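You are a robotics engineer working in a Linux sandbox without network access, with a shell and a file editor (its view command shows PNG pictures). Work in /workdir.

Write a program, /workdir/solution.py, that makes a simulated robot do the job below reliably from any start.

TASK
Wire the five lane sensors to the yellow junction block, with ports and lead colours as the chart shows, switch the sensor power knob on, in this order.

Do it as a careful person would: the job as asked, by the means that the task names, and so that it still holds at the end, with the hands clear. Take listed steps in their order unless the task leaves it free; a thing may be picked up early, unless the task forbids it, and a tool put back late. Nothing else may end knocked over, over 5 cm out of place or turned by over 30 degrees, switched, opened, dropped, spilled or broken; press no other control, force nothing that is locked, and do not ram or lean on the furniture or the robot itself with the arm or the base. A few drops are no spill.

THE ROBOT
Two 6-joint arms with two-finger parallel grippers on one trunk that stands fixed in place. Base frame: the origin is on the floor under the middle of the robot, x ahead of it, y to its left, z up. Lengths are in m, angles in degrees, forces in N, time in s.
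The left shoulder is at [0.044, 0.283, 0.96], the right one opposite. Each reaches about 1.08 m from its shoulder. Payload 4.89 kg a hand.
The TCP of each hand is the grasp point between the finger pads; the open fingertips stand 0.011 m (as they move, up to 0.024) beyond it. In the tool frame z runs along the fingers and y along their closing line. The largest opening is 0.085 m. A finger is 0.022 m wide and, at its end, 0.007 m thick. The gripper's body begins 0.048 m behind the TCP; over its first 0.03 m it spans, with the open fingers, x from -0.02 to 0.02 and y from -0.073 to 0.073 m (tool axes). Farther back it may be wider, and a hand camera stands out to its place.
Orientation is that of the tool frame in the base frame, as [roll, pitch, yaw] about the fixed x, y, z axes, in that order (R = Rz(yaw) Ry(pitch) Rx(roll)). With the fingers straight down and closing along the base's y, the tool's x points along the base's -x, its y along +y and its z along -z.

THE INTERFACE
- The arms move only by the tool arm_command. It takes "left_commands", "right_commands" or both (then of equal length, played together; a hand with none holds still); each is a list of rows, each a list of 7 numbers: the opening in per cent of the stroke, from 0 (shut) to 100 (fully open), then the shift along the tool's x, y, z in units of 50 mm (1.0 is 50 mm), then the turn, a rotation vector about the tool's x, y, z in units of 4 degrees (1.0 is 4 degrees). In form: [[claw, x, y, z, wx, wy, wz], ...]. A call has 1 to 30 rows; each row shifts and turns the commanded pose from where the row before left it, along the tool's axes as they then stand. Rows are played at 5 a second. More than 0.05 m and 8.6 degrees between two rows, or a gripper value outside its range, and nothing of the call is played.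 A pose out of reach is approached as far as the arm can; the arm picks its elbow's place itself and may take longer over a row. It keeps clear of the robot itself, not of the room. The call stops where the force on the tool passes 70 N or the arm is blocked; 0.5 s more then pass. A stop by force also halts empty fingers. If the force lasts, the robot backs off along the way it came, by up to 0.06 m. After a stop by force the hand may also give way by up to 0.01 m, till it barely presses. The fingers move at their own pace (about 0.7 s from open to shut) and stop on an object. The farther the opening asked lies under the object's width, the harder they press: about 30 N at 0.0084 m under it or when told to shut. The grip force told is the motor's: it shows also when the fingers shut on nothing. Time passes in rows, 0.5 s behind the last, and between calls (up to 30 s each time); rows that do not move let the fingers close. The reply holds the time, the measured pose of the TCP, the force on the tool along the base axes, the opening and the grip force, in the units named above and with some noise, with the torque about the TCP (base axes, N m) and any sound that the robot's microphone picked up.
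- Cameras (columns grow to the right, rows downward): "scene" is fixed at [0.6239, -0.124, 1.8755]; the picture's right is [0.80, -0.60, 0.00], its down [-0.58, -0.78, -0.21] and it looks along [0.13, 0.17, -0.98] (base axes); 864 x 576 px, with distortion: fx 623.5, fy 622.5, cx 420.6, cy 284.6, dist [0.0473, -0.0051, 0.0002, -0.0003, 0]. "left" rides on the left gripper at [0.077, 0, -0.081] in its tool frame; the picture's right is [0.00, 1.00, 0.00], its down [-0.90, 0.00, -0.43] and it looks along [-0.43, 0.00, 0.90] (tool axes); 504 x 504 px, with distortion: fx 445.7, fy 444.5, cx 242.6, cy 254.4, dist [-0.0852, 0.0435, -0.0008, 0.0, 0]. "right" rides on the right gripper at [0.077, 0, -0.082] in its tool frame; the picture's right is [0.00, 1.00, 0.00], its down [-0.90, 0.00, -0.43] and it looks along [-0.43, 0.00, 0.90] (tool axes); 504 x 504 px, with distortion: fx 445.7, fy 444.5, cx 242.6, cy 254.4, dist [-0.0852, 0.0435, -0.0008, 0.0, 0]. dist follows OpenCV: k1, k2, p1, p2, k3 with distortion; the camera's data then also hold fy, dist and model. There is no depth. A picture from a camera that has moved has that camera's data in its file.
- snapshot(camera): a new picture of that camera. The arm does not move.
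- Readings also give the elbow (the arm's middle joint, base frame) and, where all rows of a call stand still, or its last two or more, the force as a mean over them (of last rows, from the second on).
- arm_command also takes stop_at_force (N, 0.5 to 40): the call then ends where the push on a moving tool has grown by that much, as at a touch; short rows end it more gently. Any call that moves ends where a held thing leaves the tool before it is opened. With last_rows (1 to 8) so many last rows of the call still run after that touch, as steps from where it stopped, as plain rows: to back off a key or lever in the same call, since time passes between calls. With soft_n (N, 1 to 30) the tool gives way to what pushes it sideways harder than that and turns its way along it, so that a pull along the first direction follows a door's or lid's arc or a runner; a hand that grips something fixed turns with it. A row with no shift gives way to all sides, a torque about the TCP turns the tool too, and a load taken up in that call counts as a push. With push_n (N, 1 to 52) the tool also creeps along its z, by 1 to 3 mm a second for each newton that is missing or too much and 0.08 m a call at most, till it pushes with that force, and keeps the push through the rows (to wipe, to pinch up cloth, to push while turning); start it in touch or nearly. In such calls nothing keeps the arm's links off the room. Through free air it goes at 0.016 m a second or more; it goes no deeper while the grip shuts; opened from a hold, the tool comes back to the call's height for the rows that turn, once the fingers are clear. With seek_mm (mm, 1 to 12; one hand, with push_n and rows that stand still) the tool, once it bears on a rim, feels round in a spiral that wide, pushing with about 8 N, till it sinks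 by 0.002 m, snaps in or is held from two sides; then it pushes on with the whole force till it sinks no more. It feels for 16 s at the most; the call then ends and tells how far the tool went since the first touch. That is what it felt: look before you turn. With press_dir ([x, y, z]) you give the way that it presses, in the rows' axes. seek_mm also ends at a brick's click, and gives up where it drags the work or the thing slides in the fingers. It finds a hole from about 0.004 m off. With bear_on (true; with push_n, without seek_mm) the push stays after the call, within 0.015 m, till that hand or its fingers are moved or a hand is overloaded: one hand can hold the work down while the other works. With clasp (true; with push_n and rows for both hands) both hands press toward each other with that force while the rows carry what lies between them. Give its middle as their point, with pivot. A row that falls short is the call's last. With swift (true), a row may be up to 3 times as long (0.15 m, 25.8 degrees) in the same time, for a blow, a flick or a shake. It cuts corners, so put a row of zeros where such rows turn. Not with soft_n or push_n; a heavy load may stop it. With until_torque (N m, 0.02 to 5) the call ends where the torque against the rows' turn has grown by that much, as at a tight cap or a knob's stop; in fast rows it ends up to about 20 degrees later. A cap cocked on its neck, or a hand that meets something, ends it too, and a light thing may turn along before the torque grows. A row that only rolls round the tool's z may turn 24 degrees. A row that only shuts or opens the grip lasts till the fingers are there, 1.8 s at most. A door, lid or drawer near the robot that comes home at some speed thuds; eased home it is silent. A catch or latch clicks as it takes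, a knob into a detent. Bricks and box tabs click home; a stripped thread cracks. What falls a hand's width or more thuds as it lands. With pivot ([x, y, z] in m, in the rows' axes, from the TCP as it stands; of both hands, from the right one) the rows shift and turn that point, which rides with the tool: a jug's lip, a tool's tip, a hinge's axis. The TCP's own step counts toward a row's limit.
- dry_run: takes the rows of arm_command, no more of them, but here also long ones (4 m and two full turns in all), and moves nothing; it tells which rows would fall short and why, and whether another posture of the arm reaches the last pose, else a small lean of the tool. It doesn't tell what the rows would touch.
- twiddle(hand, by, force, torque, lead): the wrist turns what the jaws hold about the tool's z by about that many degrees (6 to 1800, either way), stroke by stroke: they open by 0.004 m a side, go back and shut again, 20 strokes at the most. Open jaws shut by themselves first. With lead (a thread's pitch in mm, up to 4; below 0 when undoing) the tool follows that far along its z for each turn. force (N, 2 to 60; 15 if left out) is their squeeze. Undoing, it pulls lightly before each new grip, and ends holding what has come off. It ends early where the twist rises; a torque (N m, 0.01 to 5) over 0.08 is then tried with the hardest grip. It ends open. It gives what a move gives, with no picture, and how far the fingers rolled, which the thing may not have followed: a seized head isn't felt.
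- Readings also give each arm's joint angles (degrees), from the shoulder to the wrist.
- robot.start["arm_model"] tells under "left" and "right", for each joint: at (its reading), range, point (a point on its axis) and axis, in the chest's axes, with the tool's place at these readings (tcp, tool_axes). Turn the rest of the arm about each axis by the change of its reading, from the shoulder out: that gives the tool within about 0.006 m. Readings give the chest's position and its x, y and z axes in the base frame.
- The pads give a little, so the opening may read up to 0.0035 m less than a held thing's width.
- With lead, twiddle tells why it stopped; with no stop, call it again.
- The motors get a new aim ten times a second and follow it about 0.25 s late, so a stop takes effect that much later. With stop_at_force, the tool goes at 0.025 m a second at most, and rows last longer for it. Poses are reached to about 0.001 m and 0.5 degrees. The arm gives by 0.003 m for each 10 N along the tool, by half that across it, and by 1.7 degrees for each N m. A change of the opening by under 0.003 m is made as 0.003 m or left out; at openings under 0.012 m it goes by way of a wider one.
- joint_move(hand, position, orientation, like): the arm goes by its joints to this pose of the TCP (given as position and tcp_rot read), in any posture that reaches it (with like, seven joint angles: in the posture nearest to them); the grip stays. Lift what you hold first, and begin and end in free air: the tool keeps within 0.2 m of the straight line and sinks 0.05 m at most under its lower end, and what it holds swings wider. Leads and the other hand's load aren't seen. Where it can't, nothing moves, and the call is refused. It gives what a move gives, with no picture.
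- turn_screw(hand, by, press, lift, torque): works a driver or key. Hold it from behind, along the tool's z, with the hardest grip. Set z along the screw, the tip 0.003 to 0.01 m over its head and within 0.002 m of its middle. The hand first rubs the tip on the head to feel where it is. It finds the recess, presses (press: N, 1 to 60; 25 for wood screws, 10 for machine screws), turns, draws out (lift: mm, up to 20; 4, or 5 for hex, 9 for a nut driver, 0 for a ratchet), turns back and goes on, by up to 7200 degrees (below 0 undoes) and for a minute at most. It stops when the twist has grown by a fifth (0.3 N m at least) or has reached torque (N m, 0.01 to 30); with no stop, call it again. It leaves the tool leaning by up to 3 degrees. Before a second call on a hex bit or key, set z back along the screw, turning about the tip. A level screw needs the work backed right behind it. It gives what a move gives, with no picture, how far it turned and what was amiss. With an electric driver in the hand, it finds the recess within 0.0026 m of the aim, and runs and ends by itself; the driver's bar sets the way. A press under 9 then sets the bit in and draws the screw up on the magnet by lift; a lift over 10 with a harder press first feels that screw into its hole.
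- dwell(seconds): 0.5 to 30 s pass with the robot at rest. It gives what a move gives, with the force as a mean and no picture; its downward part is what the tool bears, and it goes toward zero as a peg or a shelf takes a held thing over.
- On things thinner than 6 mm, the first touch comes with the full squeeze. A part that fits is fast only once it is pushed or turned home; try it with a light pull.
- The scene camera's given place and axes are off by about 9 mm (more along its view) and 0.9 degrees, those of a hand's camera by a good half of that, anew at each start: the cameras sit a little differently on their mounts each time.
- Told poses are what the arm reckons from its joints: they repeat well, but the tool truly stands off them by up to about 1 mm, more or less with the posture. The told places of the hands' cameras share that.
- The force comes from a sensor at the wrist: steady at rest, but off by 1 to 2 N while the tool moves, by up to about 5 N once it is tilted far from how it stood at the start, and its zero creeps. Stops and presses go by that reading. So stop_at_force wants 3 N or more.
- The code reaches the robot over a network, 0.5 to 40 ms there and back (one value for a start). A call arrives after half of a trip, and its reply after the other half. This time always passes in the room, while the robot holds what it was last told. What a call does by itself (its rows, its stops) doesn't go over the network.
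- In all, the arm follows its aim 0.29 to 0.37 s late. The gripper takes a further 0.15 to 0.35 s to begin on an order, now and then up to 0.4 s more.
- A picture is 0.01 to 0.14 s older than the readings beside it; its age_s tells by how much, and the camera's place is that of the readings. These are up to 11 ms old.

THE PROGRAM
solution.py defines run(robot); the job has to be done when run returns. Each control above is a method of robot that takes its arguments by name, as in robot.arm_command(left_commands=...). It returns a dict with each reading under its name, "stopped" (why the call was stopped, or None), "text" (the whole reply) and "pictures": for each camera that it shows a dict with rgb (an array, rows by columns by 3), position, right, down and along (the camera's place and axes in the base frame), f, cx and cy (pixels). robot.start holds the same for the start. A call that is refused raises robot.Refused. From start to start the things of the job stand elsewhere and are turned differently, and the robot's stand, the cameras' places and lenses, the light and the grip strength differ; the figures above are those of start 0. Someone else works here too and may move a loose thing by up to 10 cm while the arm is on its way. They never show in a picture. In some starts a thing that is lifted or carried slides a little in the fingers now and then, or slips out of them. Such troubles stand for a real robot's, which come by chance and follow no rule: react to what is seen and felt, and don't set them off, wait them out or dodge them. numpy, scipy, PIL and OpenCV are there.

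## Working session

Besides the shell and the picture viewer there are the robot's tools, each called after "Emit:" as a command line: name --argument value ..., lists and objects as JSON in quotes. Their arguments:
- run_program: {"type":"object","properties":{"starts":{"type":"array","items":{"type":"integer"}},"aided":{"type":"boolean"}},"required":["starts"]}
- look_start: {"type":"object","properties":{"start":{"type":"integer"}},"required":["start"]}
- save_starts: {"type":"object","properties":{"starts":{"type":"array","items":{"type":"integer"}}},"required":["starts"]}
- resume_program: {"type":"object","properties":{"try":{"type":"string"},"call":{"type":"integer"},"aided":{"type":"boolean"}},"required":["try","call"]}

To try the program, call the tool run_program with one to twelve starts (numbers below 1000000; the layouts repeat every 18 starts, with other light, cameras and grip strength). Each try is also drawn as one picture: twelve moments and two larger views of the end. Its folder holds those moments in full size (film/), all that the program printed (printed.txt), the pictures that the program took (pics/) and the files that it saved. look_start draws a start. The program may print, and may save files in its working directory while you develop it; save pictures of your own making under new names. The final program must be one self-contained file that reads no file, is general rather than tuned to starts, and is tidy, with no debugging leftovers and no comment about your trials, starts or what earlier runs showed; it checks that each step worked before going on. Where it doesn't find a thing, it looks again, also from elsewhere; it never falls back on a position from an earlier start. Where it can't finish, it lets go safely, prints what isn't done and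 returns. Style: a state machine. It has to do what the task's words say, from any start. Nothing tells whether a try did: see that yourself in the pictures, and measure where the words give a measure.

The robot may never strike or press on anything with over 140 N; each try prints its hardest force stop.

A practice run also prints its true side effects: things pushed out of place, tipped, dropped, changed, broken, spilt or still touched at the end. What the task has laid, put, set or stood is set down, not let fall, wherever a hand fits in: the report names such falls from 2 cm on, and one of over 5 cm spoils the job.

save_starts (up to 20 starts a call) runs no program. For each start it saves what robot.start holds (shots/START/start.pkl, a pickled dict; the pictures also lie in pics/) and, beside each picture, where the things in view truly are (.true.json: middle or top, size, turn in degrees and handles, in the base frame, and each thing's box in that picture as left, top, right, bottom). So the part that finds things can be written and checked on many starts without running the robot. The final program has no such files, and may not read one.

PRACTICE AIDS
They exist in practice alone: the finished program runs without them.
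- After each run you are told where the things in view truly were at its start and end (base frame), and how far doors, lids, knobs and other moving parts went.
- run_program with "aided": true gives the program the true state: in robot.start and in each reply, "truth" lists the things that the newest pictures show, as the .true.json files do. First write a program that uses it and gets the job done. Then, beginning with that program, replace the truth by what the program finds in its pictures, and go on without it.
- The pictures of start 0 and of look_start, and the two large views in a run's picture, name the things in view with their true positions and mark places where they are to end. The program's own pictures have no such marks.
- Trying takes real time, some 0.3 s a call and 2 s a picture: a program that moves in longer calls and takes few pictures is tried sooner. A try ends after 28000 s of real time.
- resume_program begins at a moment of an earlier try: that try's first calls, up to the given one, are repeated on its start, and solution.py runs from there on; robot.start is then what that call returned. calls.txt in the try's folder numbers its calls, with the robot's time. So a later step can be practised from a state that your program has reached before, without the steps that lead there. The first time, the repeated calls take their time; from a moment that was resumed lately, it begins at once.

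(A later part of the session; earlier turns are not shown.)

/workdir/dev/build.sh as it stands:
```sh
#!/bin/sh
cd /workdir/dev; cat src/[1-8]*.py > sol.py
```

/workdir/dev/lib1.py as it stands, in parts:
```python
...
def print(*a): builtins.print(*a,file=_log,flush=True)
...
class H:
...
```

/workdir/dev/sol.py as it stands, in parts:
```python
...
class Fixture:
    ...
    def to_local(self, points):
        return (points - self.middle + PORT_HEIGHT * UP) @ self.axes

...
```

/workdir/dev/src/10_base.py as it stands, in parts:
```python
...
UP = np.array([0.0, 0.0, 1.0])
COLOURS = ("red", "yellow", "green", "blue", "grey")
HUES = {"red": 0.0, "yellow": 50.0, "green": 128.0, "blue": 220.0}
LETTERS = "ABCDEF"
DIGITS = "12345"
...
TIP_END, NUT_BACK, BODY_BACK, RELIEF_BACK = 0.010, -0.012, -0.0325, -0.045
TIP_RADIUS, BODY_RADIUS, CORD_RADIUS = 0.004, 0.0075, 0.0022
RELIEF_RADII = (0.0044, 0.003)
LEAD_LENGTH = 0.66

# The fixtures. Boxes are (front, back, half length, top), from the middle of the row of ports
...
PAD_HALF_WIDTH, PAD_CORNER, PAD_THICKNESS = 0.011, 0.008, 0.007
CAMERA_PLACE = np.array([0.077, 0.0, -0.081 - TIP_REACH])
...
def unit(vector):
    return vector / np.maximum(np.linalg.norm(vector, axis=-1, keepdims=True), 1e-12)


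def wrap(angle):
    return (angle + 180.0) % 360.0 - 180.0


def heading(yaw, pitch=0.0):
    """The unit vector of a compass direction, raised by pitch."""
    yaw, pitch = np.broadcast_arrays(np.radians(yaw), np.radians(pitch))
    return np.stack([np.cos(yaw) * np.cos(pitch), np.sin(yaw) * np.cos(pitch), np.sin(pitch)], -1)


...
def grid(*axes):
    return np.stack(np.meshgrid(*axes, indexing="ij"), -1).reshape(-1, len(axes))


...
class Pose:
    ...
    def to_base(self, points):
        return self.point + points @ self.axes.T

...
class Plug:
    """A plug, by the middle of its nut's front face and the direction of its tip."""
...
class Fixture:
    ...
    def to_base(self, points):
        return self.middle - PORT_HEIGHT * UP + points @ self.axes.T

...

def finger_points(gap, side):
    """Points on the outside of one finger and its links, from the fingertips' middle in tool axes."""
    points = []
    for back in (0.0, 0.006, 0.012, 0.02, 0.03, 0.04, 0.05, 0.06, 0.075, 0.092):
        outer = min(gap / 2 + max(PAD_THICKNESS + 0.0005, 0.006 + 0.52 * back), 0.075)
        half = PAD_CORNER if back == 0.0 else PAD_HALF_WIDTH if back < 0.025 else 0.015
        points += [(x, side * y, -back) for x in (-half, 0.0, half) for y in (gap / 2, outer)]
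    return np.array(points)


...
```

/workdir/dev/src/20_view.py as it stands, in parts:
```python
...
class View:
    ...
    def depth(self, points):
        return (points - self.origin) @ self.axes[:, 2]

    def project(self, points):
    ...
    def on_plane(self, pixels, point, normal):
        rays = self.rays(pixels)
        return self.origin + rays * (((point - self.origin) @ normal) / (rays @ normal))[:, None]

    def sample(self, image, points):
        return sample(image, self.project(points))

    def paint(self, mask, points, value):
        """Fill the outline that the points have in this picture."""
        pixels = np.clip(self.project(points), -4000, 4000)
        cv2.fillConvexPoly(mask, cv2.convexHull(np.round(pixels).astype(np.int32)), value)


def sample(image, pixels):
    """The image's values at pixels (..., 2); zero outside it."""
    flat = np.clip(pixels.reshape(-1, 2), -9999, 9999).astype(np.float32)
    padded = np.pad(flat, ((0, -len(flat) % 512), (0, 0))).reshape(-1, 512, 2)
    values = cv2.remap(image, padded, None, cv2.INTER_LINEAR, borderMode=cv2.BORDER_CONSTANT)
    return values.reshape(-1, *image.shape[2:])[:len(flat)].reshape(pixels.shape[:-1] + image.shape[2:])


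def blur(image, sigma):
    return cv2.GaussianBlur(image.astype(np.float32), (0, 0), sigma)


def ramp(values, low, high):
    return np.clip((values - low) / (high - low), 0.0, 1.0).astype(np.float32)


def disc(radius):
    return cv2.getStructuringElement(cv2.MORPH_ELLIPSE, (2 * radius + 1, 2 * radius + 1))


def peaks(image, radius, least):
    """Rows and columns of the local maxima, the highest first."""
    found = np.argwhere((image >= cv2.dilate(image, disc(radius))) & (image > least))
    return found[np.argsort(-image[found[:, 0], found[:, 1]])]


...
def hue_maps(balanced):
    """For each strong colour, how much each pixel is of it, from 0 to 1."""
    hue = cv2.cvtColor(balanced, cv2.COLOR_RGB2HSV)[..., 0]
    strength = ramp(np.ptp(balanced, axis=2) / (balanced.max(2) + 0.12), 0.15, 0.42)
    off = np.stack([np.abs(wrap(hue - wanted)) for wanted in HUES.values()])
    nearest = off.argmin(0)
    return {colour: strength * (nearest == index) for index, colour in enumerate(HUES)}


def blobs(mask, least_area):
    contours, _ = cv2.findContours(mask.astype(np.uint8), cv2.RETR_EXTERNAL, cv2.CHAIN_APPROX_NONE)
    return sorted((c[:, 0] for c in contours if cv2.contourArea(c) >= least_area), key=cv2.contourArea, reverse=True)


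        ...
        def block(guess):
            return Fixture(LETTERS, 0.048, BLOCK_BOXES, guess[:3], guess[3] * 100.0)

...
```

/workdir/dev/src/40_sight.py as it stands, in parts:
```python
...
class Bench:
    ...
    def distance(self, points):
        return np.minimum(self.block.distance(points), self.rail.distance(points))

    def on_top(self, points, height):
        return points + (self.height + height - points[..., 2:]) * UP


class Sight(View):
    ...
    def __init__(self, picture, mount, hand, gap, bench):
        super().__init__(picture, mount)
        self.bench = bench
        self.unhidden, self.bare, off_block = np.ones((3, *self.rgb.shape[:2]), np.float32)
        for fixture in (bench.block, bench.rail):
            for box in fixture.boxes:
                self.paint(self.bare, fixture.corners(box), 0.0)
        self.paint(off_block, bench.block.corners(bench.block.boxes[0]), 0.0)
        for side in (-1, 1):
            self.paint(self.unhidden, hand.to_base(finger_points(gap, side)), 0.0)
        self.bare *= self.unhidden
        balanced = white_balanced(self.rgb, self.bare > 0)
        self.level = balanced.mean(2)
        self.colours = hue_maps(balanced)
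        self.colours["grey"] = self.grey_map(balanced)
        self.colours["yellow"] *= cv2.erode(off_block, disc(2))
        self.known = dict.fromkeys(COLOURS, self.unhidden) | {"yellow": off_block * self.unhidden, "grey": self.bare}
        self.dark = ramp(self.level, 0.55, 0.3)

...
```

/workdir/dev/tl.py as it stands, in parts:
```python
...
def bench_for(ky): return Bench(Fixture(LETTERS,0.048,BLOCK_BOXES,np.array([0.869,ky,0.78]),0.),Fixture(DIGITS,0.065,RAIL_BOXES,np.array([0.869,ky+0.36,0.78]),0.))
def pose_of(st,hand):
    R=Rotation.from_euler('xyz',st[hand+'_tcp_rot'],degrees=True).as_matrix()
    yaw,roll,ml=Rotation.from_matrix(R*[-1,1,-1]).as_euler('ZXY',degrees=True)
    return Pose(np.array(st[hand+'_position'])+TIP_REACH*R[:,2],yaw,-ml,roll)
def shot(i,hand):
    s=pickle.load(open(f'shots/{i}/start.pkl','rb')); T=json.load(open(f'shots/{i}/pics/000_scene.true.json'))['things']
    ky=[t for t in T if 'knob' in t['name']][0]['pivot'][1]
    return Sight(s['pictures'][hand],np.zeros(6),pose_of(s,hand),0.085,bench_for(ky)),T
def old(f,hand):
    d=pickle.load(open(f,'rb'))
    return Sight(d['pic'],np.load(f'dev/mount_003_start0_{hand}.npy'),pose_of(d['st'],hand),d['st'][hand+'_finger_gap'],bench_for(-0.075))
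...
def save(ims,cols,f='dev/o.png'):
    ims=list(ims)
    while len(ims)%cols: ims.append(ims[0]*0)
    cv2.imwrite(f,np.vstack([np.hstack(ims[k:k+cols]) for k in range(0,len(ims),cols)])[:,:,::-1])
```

View /workdir/dev/o.png

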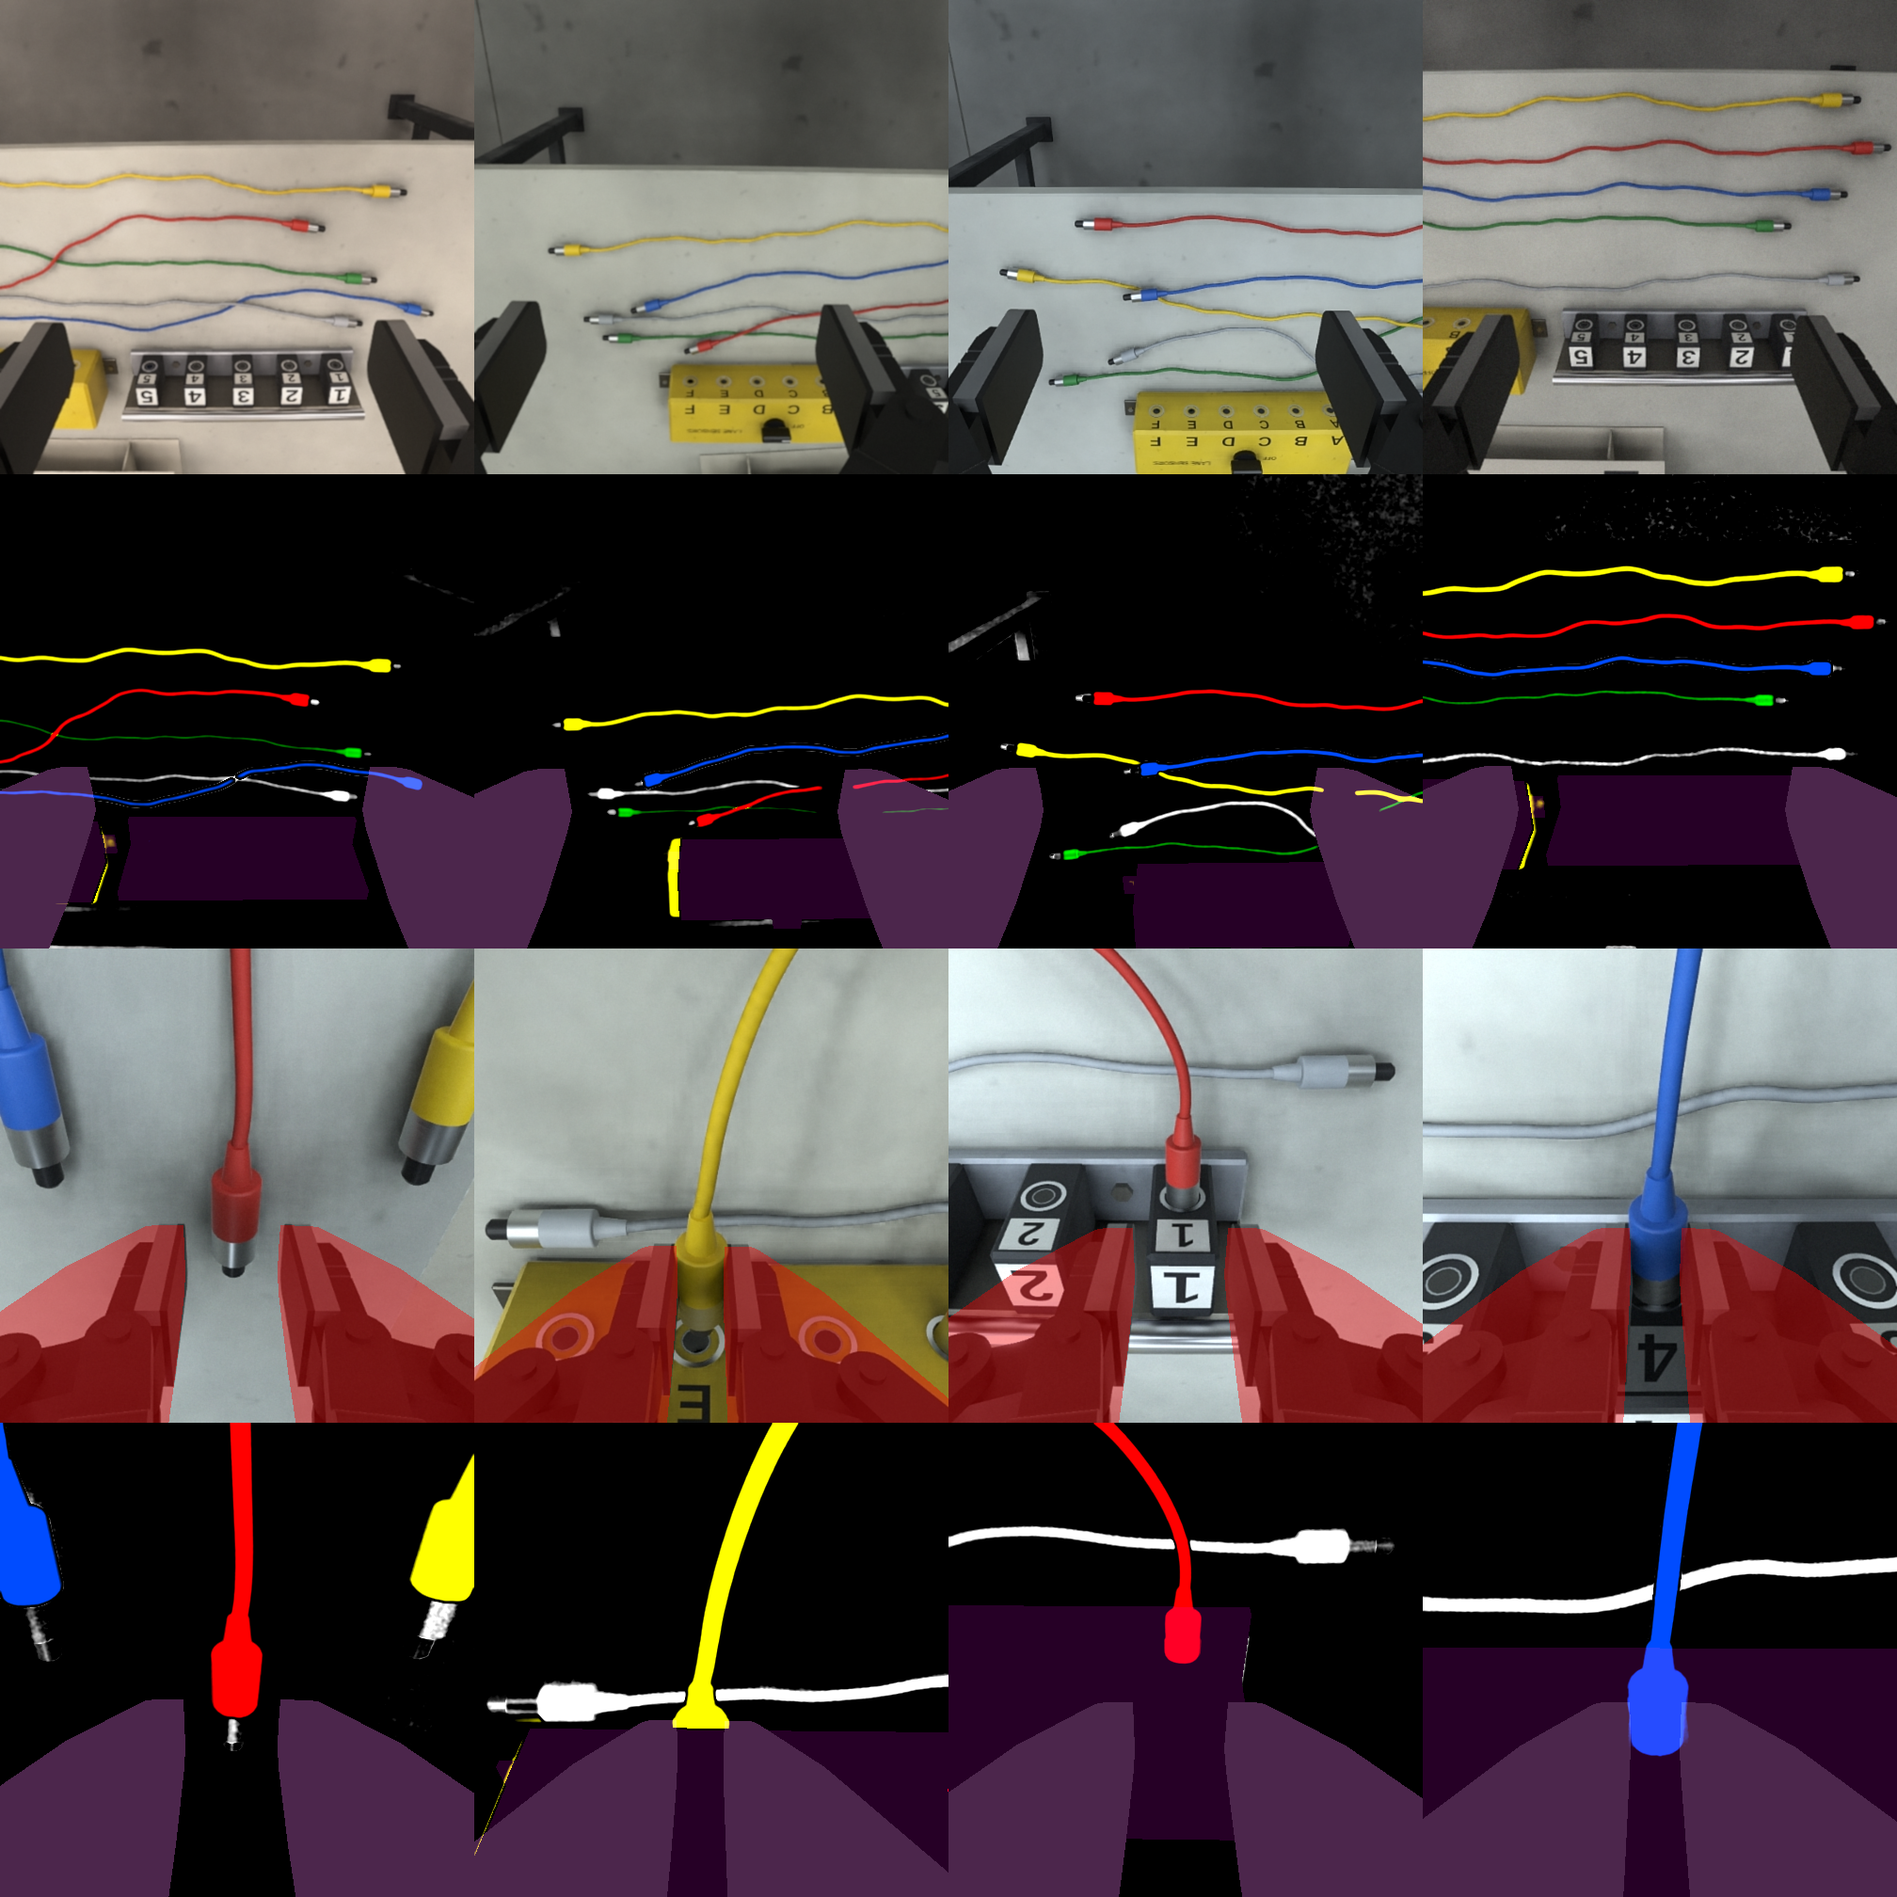

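```bash
cd /workdir; python - <<'E'
p='dev/src/10_base.py'; s=open(p).read()
a=s.index('def finger_points'); 
s=s[:a]+'''def finger_sections(gap, side):
    """Cross-sections of one finger and its links, from the fingertips' middle in tool axes."""
    drawn_back = 2.5 * (gap - 0.012) ** 2
    sections = []
    for back in (0.0, 0.006, 0.012, 0.02, 0.03, 0.04, 0.05, 0.06, 0.075, 0.092):
        outer = min(gap / 2 + max(PAD_THICKNESS + 0.0005, 0.006 + 0.52 * back), 0.075)
        half = PAD_CORNER if back == 0.0 else PAD_HALF_WIDTH if back < 0.025 else 0.015
        sections.append(grid([-half, 0.0, half], side * np.array([gap / 2, outer]), [-back - drawn_back]))
    return np.array(sections)


def hand_points(gap):
    camera = CAMERA_PLACE + grid([-0.022, 0.022], [-0.022, 0.022], [0.012])
    return np.vstack([*finger_sections(gap, 1), *finger_sections(gap, -1), camera])


'''
s=s.replace('HUES = {"red": 0.0, "yellow": 50.0, "green": 128.0, "blue": 220.0}','HUES = {"red": 0.0, "yellow": 50.0, "green": 128.0, "blue": 220.0}\nSATURATIONS = {"red": 0.48, "yellow": 0.58, "green": 0.3, "blue": 0.42}')
open(p,'w').write(s)
p='dev/src/20_view.py'; s=open(p).read()
a=s.index('    strength = ramp(np.ptp'); b=s.index('def blobs')
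s=s[:a]+'''    saturation = np.ptp(balanced, axis=2) / (balanced.max(2) + 0.12)
    nearest = np.argmin([np.abs(wrap(hue - wanted)) for wanted in HUES.values()], axis=0)
    return {colour: ramp(saturation, 0.35 * full, full) * (nearest == index)
            for index, (colour, full) in enumerate(SATURATIONS.items())}


'''+s[b:]
open(p,'w').write(s)
p='dev/src/40_sight.py'; s=open(p).read()
s=s.replace('''            self.paint(self.unhidden, hand.to_base(finger_points(gap, side)), 0.0)
''','''            for pair in itertools.pairwise(finger_sections(gap, side)):
                self.paint(self.unhidden, hand.to_base(np.vstack(pair)), 0.0)
''')
s=s.replace('''        self.known = dict.fromkeys(COLOURS, self.unhidden) | {"yellow": off_block * self.unhidden, "grey": self.bare}
''','''        self.known = dict.fromkeys(COLOURS, self.unhidden) | {"yellow": off_block * self.unhidden, "grey": self.bare}
''').replace('''        self.paint(off_block, bench.block.corners(bench.block.boxes[0]), 0.0)
''','''        self.paint(off_block, bench.block.corners(bench.block.boxes[0]), 0.0)
        off_block = cv2.erode(off_block, disc(2))
''').replace('*= cv2.erode(off_block, disc(2))','*= off_block')
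s+='''def silhouettes(plug, origin, rays):
    """How far each ray runs inside the plug's coloured part, its nut and its black tip, as seen
    from the origin, and where along the plug it passes."""
    offset = plug.front - origin
    side = np.cross(plug.axis, rays)
    sine, cosine = np.linalg.norm(side, axis=1) + 1e-6, rays @ plug.axis
    aside = np.abs(side @ offset) / sine
    along = (cosine * (rays @ offset) - plug.axis @ offset) / sine ** 2

    def chord(radius):
        return cosine / sine * np.sqrt(np.maximum(radius ** 2 - aside ** 2, 0.0))

    def cylinder(radius, back, front):
        return np.minimum(radius - aside, sine * (np.abs(chord(radius)) + np.minimum(along - back, front - along)))

    thick = cylinder(BODY_RADIUS, BODY_BACK, 0.0)
    on_body = (NUT_BACK - along + chord(BODY_RADIUS)) * sine
    relief = cylinder(np.interp(along, [RELIEF_BACK, BODY_BACK], RELIEF_RADII[::-1]), 2 * RELIEF_BACK, BODY_BACK + 0.004)
    coloured = np.maximum(np.minimum(thick, on_body), relief)
    return coloured, np.minimum(thick, -on_body), cylinder(TIP_RADIUS, 0.0, TIP_END), along


class Evidence:
    """The pixels of one sight around a plug, to compare the plug's model with."""

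    def __init__(self, sight, plug, margin):
        outline = plug.at(np.array([RELIEF_BACK, TIP_END]))[:, None] + 0.016 * grid([-1, 1], [-1, 1], [-1, 1])
        corners = np.clip(sight.project(outline).reshape(-1, 2), 0, np.array(sight.rgb.shape[1::-1]) - 1).astype(int)
        pixel = max(sight.depth(plug.middle), 0.05) / sight.focal[0]
        stride = max(1, int(0.0007 / pixel))
        pixels = grid(*(np.arange(low, high + 1, stride) for low, high in zip(corners.min(0), corners.max(0))))
        rays = unit(sight.rays(pixels))
        coloured, nut, tip, along = silhouettes(plug, sight.origin, rays)
        near = (np.max([coloured, nut, tip], axis=0) > -margin) & (along > RELIEF_BACK)
        at = pixels[near, 1], pixels[near, 0]
        covered = sum(sight.colours[colour][at] for colour in HUES if colour != plug.colour)
        self.origin, self.rays, self.softness = sight.origin, rays[near], 0.6 * pixel + 0.04 * margin
        self.colour, self.dark = sight.colours[plug.colour][at], sight.dark[at]
        self.weights = sight.known[plug.colour][at] * (1.0 - covered) * (along[near] < 0.0)
        self.tip_weights = sight.bare[at] * (1.0 - covered) * (along[near] > 0.0) * (nut[near] < -0.001)
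        self.area = (pixel * stride) ** 2

    def expected(self, plug):
        coloured, _, tip, _ = silhouettes(plug, self.origin, self.rays)
        return 0.5 + 0.5 * np.tanh(np.array([coloured, tip]) / (2 * self.softness))

    def misfit(self, plug):
        coloured, tip = self.expected(plug)
        errors = [(coloured - self.colour) * self.weights, 0.7 * (tip - self.dark) * self.tip_weights]
        return np.concatenate(errors) * np.sqrt(self.area) / 0.001

    def tallies(self, plug):
        """In square centimetres: where colour and model agree, where either is, dark tip, whole tip."""
        coloured, tip = self.expected(plug)
        return 1e4 * self.area * np.array([np.minimum(coloured, self.colour) @ self.weights,
                                           np.maximum(coloured, self.colour) @ self.weights,
                                           (tip * self.dark) @ self.tip_weights, tip @ self.tip_weights])


def fit_plug(guess, sights, spread):
    """The plug that best explains the sights, scored from 0 to 1. spread tells how far it may be
    from the guess: along itself, aside, upwards, in yaw and in pitch."""
    side = unit(np.cross(UP, guess.axis))
    frame = np.array([guess.axis, side, np.cross(guess.axis, side)])

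    def placed(values):
        shift, turn = np.split(values * spread, [3])
        axis = heading(*turn) @ frame
        return replace(guess, front=guess.middle + shift @ frame + (guess.front - guess.middle) @ guess.axis * axis, axis=axis)

    values = np.zeros(5)
    for margin in (0.007, 0.004):
        evidence = [Evidence(sight, placed(values), margin) for sight in sights]
        values = least_squares(lambda v: np.concatenate([e.misfit(placed(v)) for e in evidence] + [v]), values,
                               method="lm", ftol=1e-3, max_nfev=120).x
    plug = placed(values)
    agreed, either, dark, tip = sum(e.tallies(plug) for e in evidence)
    plug.score = agreed / max(either, 2.2) * (0.6 + 0.4 * min(1.0, (dark + 0.15) / (0.6 * tip + 0.15)))
    return plug


def find_plugs(sight, colour):
    """The plugs of a colour that lie on the bench."""
    bench, shown = sight.bench, sight.colours[colour]
    thickness = blur(shown, 0.0035 * sight.focal[0] / (sight.origin[2] - bench.height))
    spots = peaks(thickness, 8, 0.5)[:8, ::-1]
    if not len(spots):
        return []
    axes = heading(np.arange(0.0, 360.0, 10.0))
    plugs = []
    for middle in sight.on_plane(spots, (bench.height + BODY_RADIUS) * UP, UP):
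        if any(plug.distance(middle) < 0.004 for plug in plugs) or bench.distance(middle) < 0.0:
            continue
        line = middle + np.array([-0.026, -0.02, -0.014, 0.015, 0.02, 0.025, 0.029])[:, None, None] * axes
        colours, dark = sight.sample(shown, line), sight.sample(sight.dark * sight.bare, line[-2:])
        axis = axes[np.argmax(colours[:3].mean(0) - 0.5 * colours[3:].mean(0) + dark.mean(0))]
        plug = fit_plug(Plug(colour, middle - (NUT_BACK + BODY_BACK) / 2 * axis, axis), [sight], LYING)
        if plug.score > LEAST_SCORE:
            plugs.append(plug)
    return plugs


'''
open(p,'w').write(s)
p='dev/src/10_base.py'; s=open(p).read()
s=s.replace('''LEAD_LENGTH = 0.66
''','''
# How far a plug may be from a guess: along itself, aside, upwards, in yaw and in pitch.
LYING = np.array([0.01, 0.01, 0.0001, 20.0, 0.5])
ANYHOW = np.array([0.01, 0.01, 0.005, 20.0, 8.0])
LEAST_SCORE = 0.3
''')
open(p,'w').write(s)
E
sh dev/build.sh; cat >> dev/tl.py <<'E'
def draw(im,s,p,col=(255,0,255)):
    side=unit(np.cross(p.axis,p.middle-s.origin))
    for a,b,r in ((BODY_BACK,NUT_BACK,BODY_RADIUS),(NUT_BACK,0,BODY_RADIUS),(0,TIP_END,TIP_RADIUS)):
        q=s.project(np.array([p.at(a)+side*r,p.at(b)+side*r,p.at(b)-side*r,p.at(a)-side*r]))
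        cv2.polylines(im,[np.round(q*16).astype(np.int32)],True,col,1,cv2.LINE_AA,4)
    cv2.putText(im,f'{p.colour[:3]}{p.score:.2f}',tuple((s.project(p.middle)+[-20,-14]).astype(int)),0,0.4,col,1)
E
cat > dev/t3.py <<'E'
from tl import *
import time
t=time.time()
tp=[];fp=[];miss=[]
for i in range(38):
  for h in ('left','right'):
    s,T=shot(i,h)
    for c in COLOURS:
        tr=[np.array(x['centre']) for x in T if x['name']==c+' plug']
        P=find_plugs(s,c); got=set()
        for p in P:
            d=[np.linalg.norm(p.at(-0.0175)-q) for q in tr]
            if d and min(d)<0.025:
                k=int(np.argmin(d)); ok=abs(wrap(p.yaw-(90 if tr[k][1]>0.1 else -90)))<50
                (tp if ok and k not in got else fp).append((round(p.score,2),i,h,c,ok)); got.add(k)
            else: fp.append((round(p.score,2),i,h,c,p.middle.round(2).tolist()))
        for k,q in enumerate(tr):
            if k not in got and s.sample(cv2.erode(s.unhidden,disc(20),borderValue=0),q)>0.9: miss.append((i,h,c))
print(time.time()-t,len(tp)); print(sorted(tp)[:25]); print(np.percentile([x[0] for x in tp],[5,25,50,75])); print(len(fp),sorted(fp)[::-1][:25]); print(miss)
E
python dev/t3.py | sed 's/np.float64//g'
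```

```text
27.49047565460205 371
[((0.3), 19, 'left', 'grey', True), ((0.41), 28, 'left', 'blue', True), ((0.48), 23, 'left', 'grey', True), ((0.52), 26, 'left', 'blue', True), ((0.62), 8, 'right', 'grey', True), ((0.63), 1, 'right', 'grey', True), ((0.63), 29, 'right', 'grey', True), ((0.66), 30, 'left', 'grey', True), ((0.67), 3, 'left', 'grey', True), ((0.67), 19, 'right', 'grey', True), ((0.67), 31, 'right', 'grey', True), ((0.67), 33, 'left', 'blue', True), ((0.68), 1, 'left', 'grey', True), ((0.68), 3, 'right', 'grey', True), ((0.68), 11, 'right', 'grey', True), ((0.68), 28, 'left', 'grey', True), ((0.68), 33, 'right', 'grey', True), ((0.69), 4, 'right', 'green', True), ((0.69), 29, 'right', 'green', True), ((0.69), 37, 'right', 'grey', True), ((0.7), 3, 'left', 'green', True), ((0.7), 16, 'right', 'green', True), ((0.7), 24, 'right', 'grey', True), ((0.7), 25, 'right', 'green', True), ((0.7), 25, 'right', 'grey', True)]
[0.69 0.78 0.82 0.85]
202 [((0.91), 12, 'left', 'yellow', [1.05, 0.01, 0.75]), ((0.89), 22, 'right', 'yellow', [1.15, 0.15, 0.75]), ((0.86), 2, 'left', 'yellow', [1.05, -0.01, 0.75]), ((0.84), 21, 'left', 'yellow', [1.04, -0.07, 0.75]), ((0.83), 34, 'left', 'yellow', [1.04, -0.01, 0.75]), ((0.83), 14, 'right', 'yellow', [1.04, 0.13, 0.75]), ((0.82), 23, 'right', 'yellow', [1.03, -0.13, 0.75]), ((0.82), 14, 'right', 'yellow', [1.04, -0.03, 0.75]), ((0.81), 35, 'right', 'yellow', [1.05, 0.08, 0.75]), ((0.81), 32, 'right', 'yellow', [1.04, -0.04, 0.75]), ((0.81), 22, 'right', 'yellow', [0.91, -0.12, 0.75]), ((0.81), 14, 'right', 'green', [1.16, 0.12, 0.75]), ((0.81), 0, 'right', 'yellow', [1.03, -0.02, 0.75]), ((0.8), 33, 'right', 'yellow', [1.03, -0.19, 0.75]), ((0.8), 24, 'right', 'green', [1.19, -0.06, 0.75]), ((0.8), 21, 'right', 'green', [1.11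, 0.09, 0.75]), ((0.8), 14, 'right', 'yellow', [1.04, 0.04, 0.75]), ((0.8), 0, 'right', 'yellow', [1.03, 0.1, 0.75]), ((0.79), 35, 'right', 'yellow', [1.05, -0.08, 0.75]), ((0.79), 30, 'right', 'yellow', [1.05, 0.1, 0.75]), ((0.79), 30, 'right', 'yellow', [1.05, 0.04, 0.75]), ((0.79), 21, 'right', 'yellow', [0.69, -0.07, 0.75]), ((0.79), 21, 'left', 'yellow', [0.72, 0.01, 0.75]), ((0.79), 17, 'right', 'yellow', [1.03, -0.07, 0.75]), ((0.78), 17, 'right', 'yellow', [1.18, -0.05, 0.75])]
[(23, 'right', 'grey')]
```

```bash
cd /workdir; python - <<'E'
p='dev/src/40_sight.py'; s=open(p).read()
s=s.replace('''    def on_top(self''','''    def in_front(self, points):
        """How far the points lie before the ports' plane."""
        return -self.block.to_local(points)[..., 0]

    def on_top(self''')
s=s.replace('''        self.bare *= self.unhidden
''','''        self.bare *= self.unhidden
''')
a=s.index('    spots = peaks(thick'); b=s.index('        line = middle +')
s=s[:a]+'''    spots = peaks(thickness, 8, 0.5)[:, ::-1]
    if not len(spots):
        return []
    middles = sight.on_plane(spots, (bench.height + BODY_RADIUS) * UP, UP)
    middles = middles[(bench.distance(middles) > 0.003) & (bench.in_front(middles) > -0.07)]
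    axes = heading(np.arange(0.0, 360.0, 10.0))
    plugs = []
    for middle in middles[:8]:
        if any(plug.distance(middle) < 0.004 for plug in plugs):
            continue
'''+s[b:]
s=s.replace('''        if plug.score > LEAST_SCORE:''','''        if plug.score > LEAST_SCORE and plug.distance(middle) < 0.0:''')
open(p,'w').write(s)
E
sh dev/build.sh; cat >> dev/t3.py <<'E'
ims=[]
for x in sorted(fp)[::-1][:8]+sorted(tp)[:3]+[(0,*m) for m in miss][:1]:
    s,T=shot(x[1],x[2]); im=s.rgb.copy()
    for p in find_plugs(s,x[3]): draw(im,s,p)
    ims.append(im)
save(ims,4)
E
python dev/t3.py | sed 's/np.float64//g'
```

```text
23.91480302810669 370
[((0.41), 28, 'left', 'blue', True), ((0.48), 23, 'left', 'grey', True), ((0.52), 26, 'left', 'blue', True), ((0.62), 8, 'right', 'grey', True), ((0.63), 1, 'right', 'grey', True), ((0.63), 29, 'right', 'grey', True), ((0.66), 30, 'left', 'grey', True), ((0.67), 3, 'left', 'grey', True), ((0.67), 19, 'right', 'grey', True), ((0.67), 31, 'right', 'grey', True), ((0.67), 33, 'left', 'blue', True), ((0.68), 1, 'left', 'grey', True), ((0.68), 3, 'right', 'grey', True), ((0.68), 11, 'right', 'grey', True), ((0.68), 28, 'left', 'grey', True), ((0.68), 33, 'right', 'grey', True), ((0.69), 4, 'right', 'green', True), ((0.69), 29, 'right', 'green', True), ((0.69), 37, 'right', 'grey', True), ((0.7), 3, 'left', 'green', True), ((0.7), 16, 'right', 'green', True), ((0.7), 24, 'right', 'grey', True), ((0.7), 25, 'right', 'green', True), ((0.7), 25, 'right', 'grey', True), ((0.7), 26, 'left', 'grey', True)]
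[0.6945 0.78   0.82   0.85  ]
31 [((0.73), 15, 'right', 'yellow', [0.91, -0.32, 0.75]), ((0.72), 16, 'left', 'yellow', [0.91, 0.08, 0.75]), ((0.71), 17, 'right', 'yellow', [0.91, -0.22, 0.75]), ((0.71), 14, 'left', 'grey', [0.9, 0.5, 0.75]), ((0.64), 34, 'right', 'yellow', [0.87, -0.23, 0.75]), ((0.62), 10, 'left', 'blue', False), ((0.61), 31, 'left', 'grey', [0.91, 0.17, 0.75]), ((0.58), 19, 'left', 'grey', [0.88, 0.5, 0.75]), ((0.58), 16, 'left', 'grey', [0.88, 0.46, 0.75]), ((0.53), 17, 'left', 'grey', [0.89, 0.12, 0.75]), ((0.52), 22, 'right', 'yellow', [0.89, -0.12, 0.75]), ((0.47), 6, 'left', 'grey', False), ((0.46), 34, 'left', 'grey', [0.88, 0.45, 0.75]), ((0.44), 1, 'right', 'red', [0.63, 0.05, 0.75]), ((0.42), 32, 'right', 'grey', [0.54, -0.29, 0.75]), ((0.4), 31, 'right', 'yellow', [0.9, -0.19, 0.75]), ((0.39), 9, 'right', 'grey', [0.55, -0.43, 0.75]), ((0.38), 23, 'right', 'blue', [0.62, -0.16, 0.75]), ((0.37), 21, 'right', 'yellow', [0.7, -0.04, 0.75]), ((0.37), 3, 'right', 'yellow', [0.7, -0.05, 0.75]), ((0.34), 16, 'left', 'grey', [0.56, 0.55, 0.75]), ((0.33), 33, 'right', 'blue', [0.78, -0.01, 0.75]), ((0.33), 21, 'left', 'yellow', [0.72, -0.01, 0.75]), ((0.33), 3, 'left', 'yellow', [0.71, -0.03, 0.75]), ((0.32), 21, 'left', 'yellow', [0.72, 0.06, 0.75])]
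[(23, 'right', 'grey')]
```

View /workdir/dev/o.png

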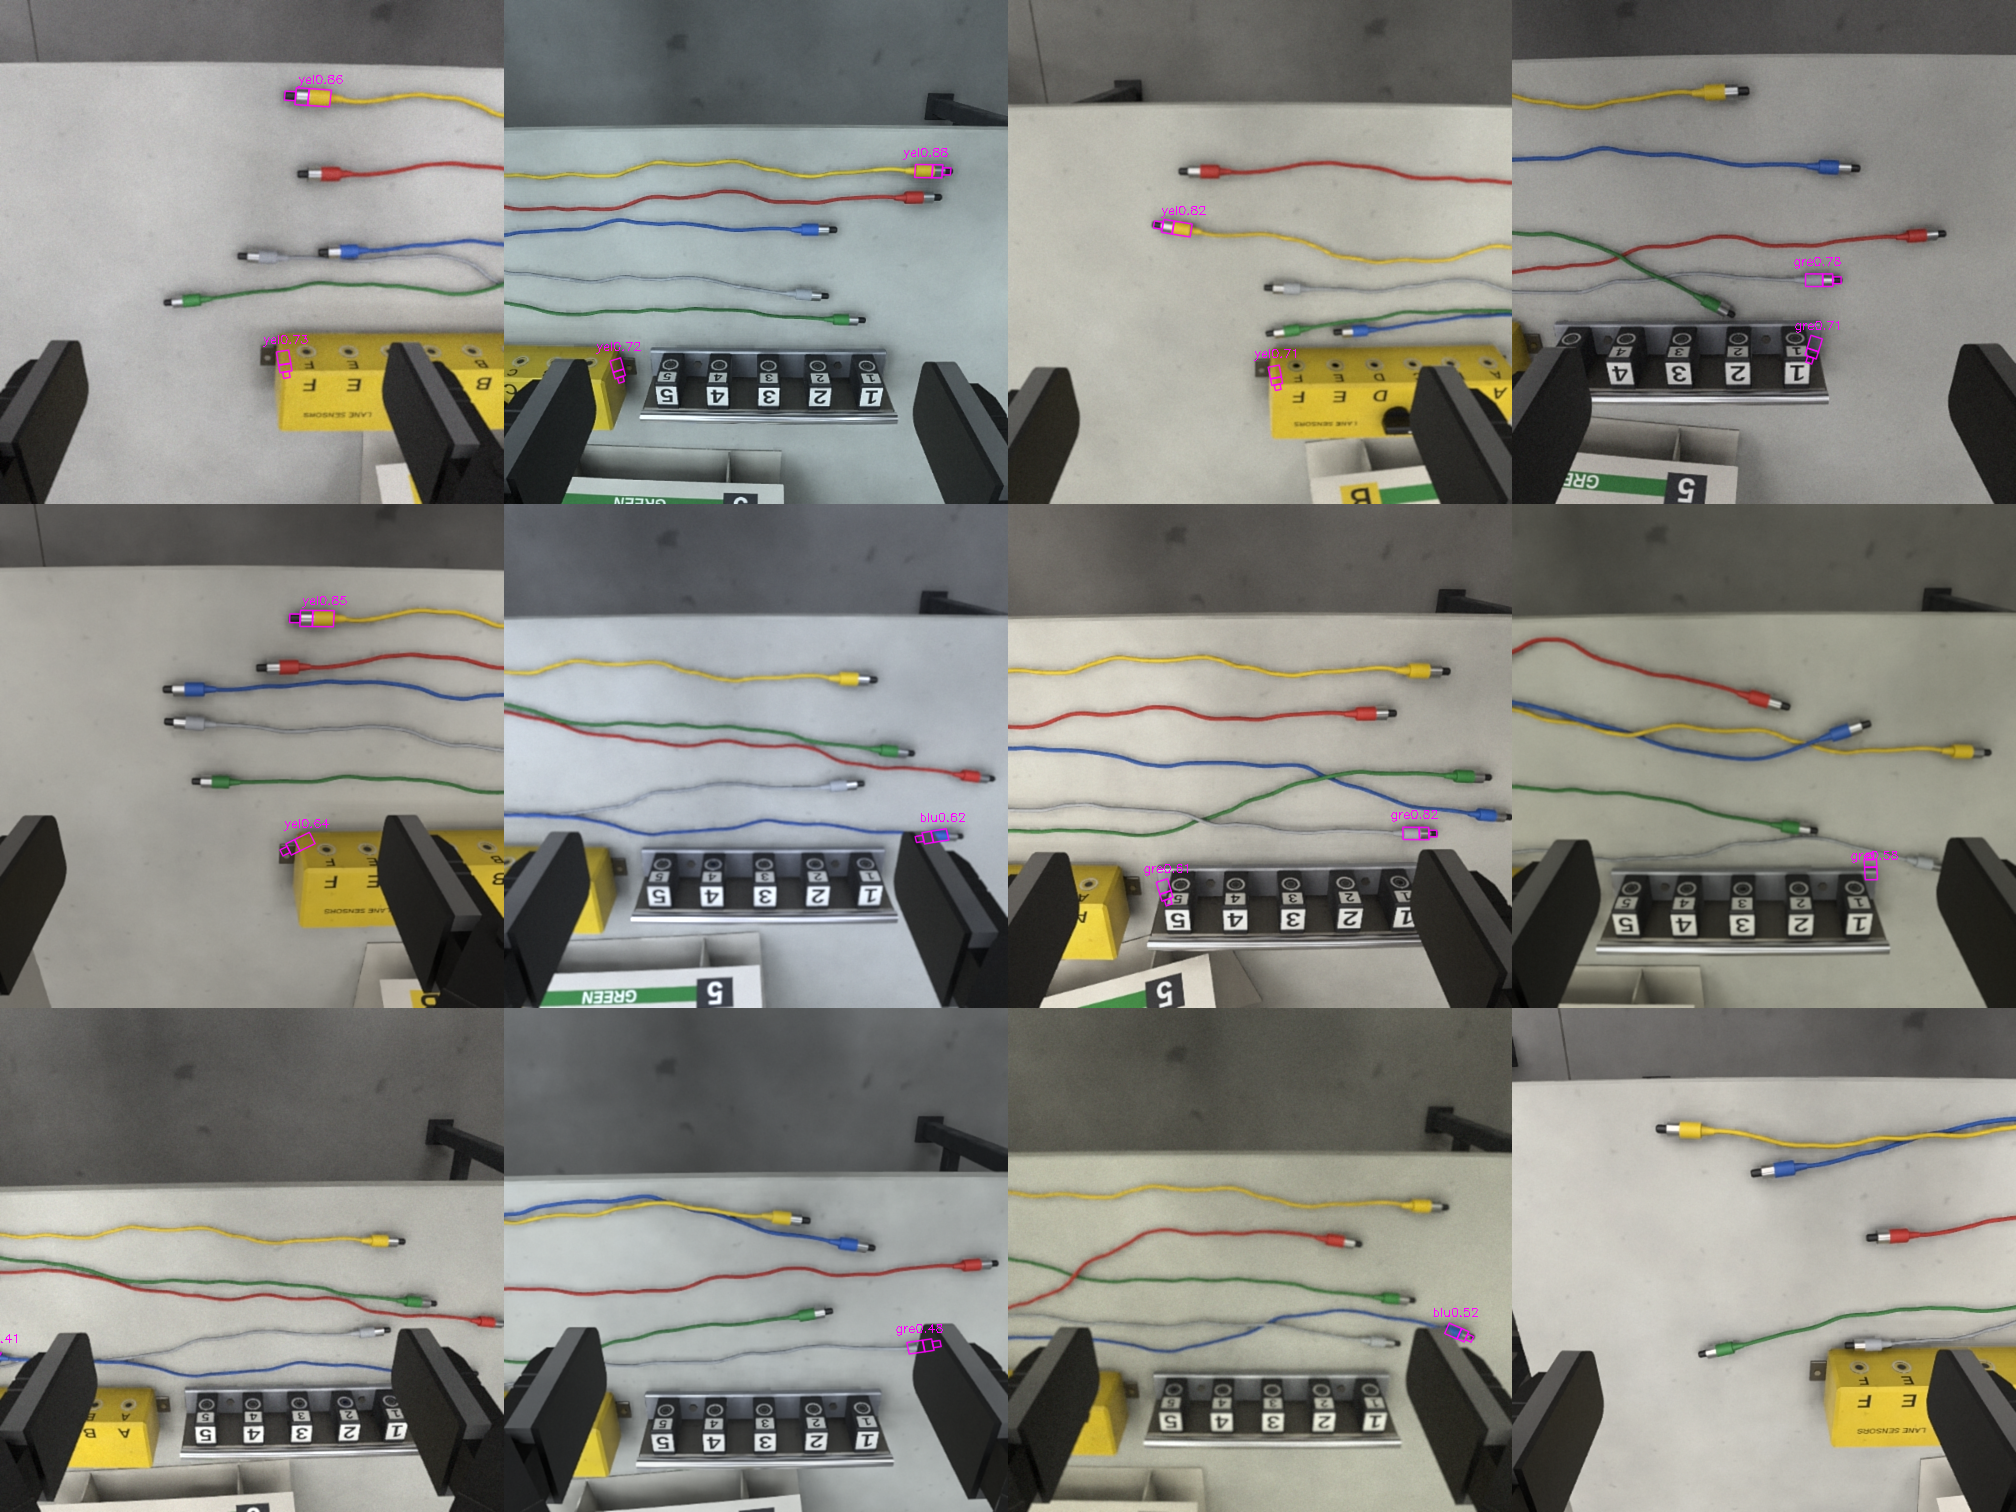

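```bash
cd /workdir; sed -i 's/^LEAST_SCORE = 0.3/LEAST_SCORE = 0.45/' dev/src/10_base.py; sh dev/build.sh; cat > dev/t4.py <<'E'
from tl import *
np.set_printoptions(suppress=True,precision=1)
B=bench_for(-0.075); ims=[]
port={'red':('1','C'),'yellow':('2','E'),'grey':('3','A'),'blue':('4','F'),'green':('5','B')}
def crop(im,s,p):
    c=s.project(p.middle).astype(int); c=np.clip(c,90,414); return cv2.resize(im[c[1]-90:c[1]+90,c[0]-90:c[0]+90],None,fx=2,fy=2,interpolation=cv2.INTER_CUBIC)
for c in ('red','yellow','blue'):
  for h in ('left','right'):
    f=lambda n:f'runs/004_start0/{c}_{h}_{n}.pkl'
    S=[old(f(n),h) for n in range(5)]; H=[pose_of(pickle.load(open(f(n),'rb'))['st'],h) for n in range(5)]
    P=find_plugs(S[0],c); p=P[0]; out=[p]
    print(c,h,len(P),p.at(-0.0175)*1000,round(p.yaw,1),round(p.score,2))
    def loc(p,hd): 
        a=p.axis@hd.axes; return (p.at(-0.0195)-hd.point)@hd.axes*1000,round(np.degrees(np.arctan2(a[2],-a[0])),1),round(p.score,2)
    q=fit_plug(p,S[:2],ANYHOW); print('   2view z',round(q.middle[2]*1000,1),round(np.degrees(q.axis[2]),1),loc(q,H[1]))
    fl=(p.front-H[1].point)@H[1].axes; al=p.axis@H[1].axes
    for n in (1,2,3):
        g=Plug(c,H[n].to_base(fl),H[n].axes@al); r=fit_plug(g,[S[n]],np.array([0.004,0.002,0.004,3,10])); print('   hand',n,loc(r,H[n])); out.append(r)
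    F=B.rail if h=='left' else B.block
    g=Plug(c,F.port(port[c][h=='right']),F.axes[:,0]); r=fit_plug(g,[S[4]],np.array([0.01,0.001,0.0003,2,1])); print('   seat',(r.front-g.front)*1000,round(r.score,2)); out.append(r)
    for s,p in zip(S,out):
        im=s.rgb.copy(); draw(im,s,p); ims.append(crop(im,s,p))
save(ims[:20],5)
E
python dev/t4.py | sed 's/np.float64//g'; grep -n "array" runs/004_start0/log.txt | head -8
```

```text
red left 1 [648.5 480.7 747.5] 91.9 0.93
   2view z 745.3 0.1 (array([-1.2,  0.8, -1.8]), (14.8), (0.94))
   hand 1 (array([-0.9,  1.2, -2.5]), (15.0), (0.96))
   hand 2 (array([-0.2,  0.6, -3. ]), (18.6), (0.97))
   hand 3 (array([ 1.2,  0.7, -3.2]), (16.5), (0.95))
   seat [ 0.8  0.7 -0.1] 0.92
red right 1 [ 673.  -205.8  747.5] -88.6 0.86
   2view z 745.3 -2.5 (array([-0.9,  0.1, -1.2]), (17.7), (0.9))
   hand 1 (array([ 0.9,  0.1, -3.9]), (20.8), (0.91))
   hand 2 (array([ 0.4,  0.4, -3.4]), (19.9), (0.97))
   hand 3 (array([ 4.3,  0.2, -2.8]), (16.5), (0.95))
   seat [ 0.3 -0.7 -0.1] 0.9
yellow left 1 [597.3 435.1 747.5] 91.7 0.94
   2view z 746.5 -1.0 (array([-0.4,  1. , -3.1]), (16.0), (0.95))
   hand 1 (array([-0.8,  0.9, -3.1]), (15.7), (0.96))
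   hand 2 (array([ 0.5,  1. , -3.7]), (19.7), (0.96))
   hand 3 (array([ 4. ,  0.9, -4. ]), (16.9), (0.96))
   seat [-0.3  1.1 -0.1] 0.92
yellow right 1 [ 616.7 -220.4  747.5] -91.7 0.85
   2view z 745.9 -3.8 (array([ 0.3,  0.1, -2.5]), (19.0), (0.9))
   hand 1 (array([ 1.1, -0.1, -4.3]), (19.2), (0.92))
   hand 2 (array([ 0.7,  0.3, -5.2]), (16.5), (0.53))
   hand 3 (array([ 2.2,  0.3, -4.8]), (15.4), (0.0))
   seat [ 1.   0.6 -0. ] 0.47
blue left 1 [704.3 441.7 747.5] 89.8 0.93
   2view z 746.7 -1.4 (array([-0. ,  0.9, -3.2]), (16.4), (0.94))
   hand 1 (array([-0.3,  1.1, -3.5]), (16.0), (0.96))
   hand 2 (array([ 0.5,  0.7, -3.5]), (19.4), (0.96))
   hand 3 (array([ 5.3,  0.3, -3.5]), (17.5), (0.96))
   seat [ 1.6  0.2 -0. ] 0.92
blue right 1 [ 703.6 -265.9  747.5] -97.9 0.87
   2view z 745.5 -2.6 (array([-0.6,  0. , -1.7]), (17.7), (0.91))
   hand 1 (array([ 0.8,  0.2, -4. ]), (19.5), (0.94))
   hand 2 (array([ 0.8,  0.4, -3.5]), (20.8), (0.97))
   hand 3 (array([ 6.1,  0.5, -0.8]), (17.7), (0.95))
   seat [ 1.1 -0.1 -0.2] 0.91
```

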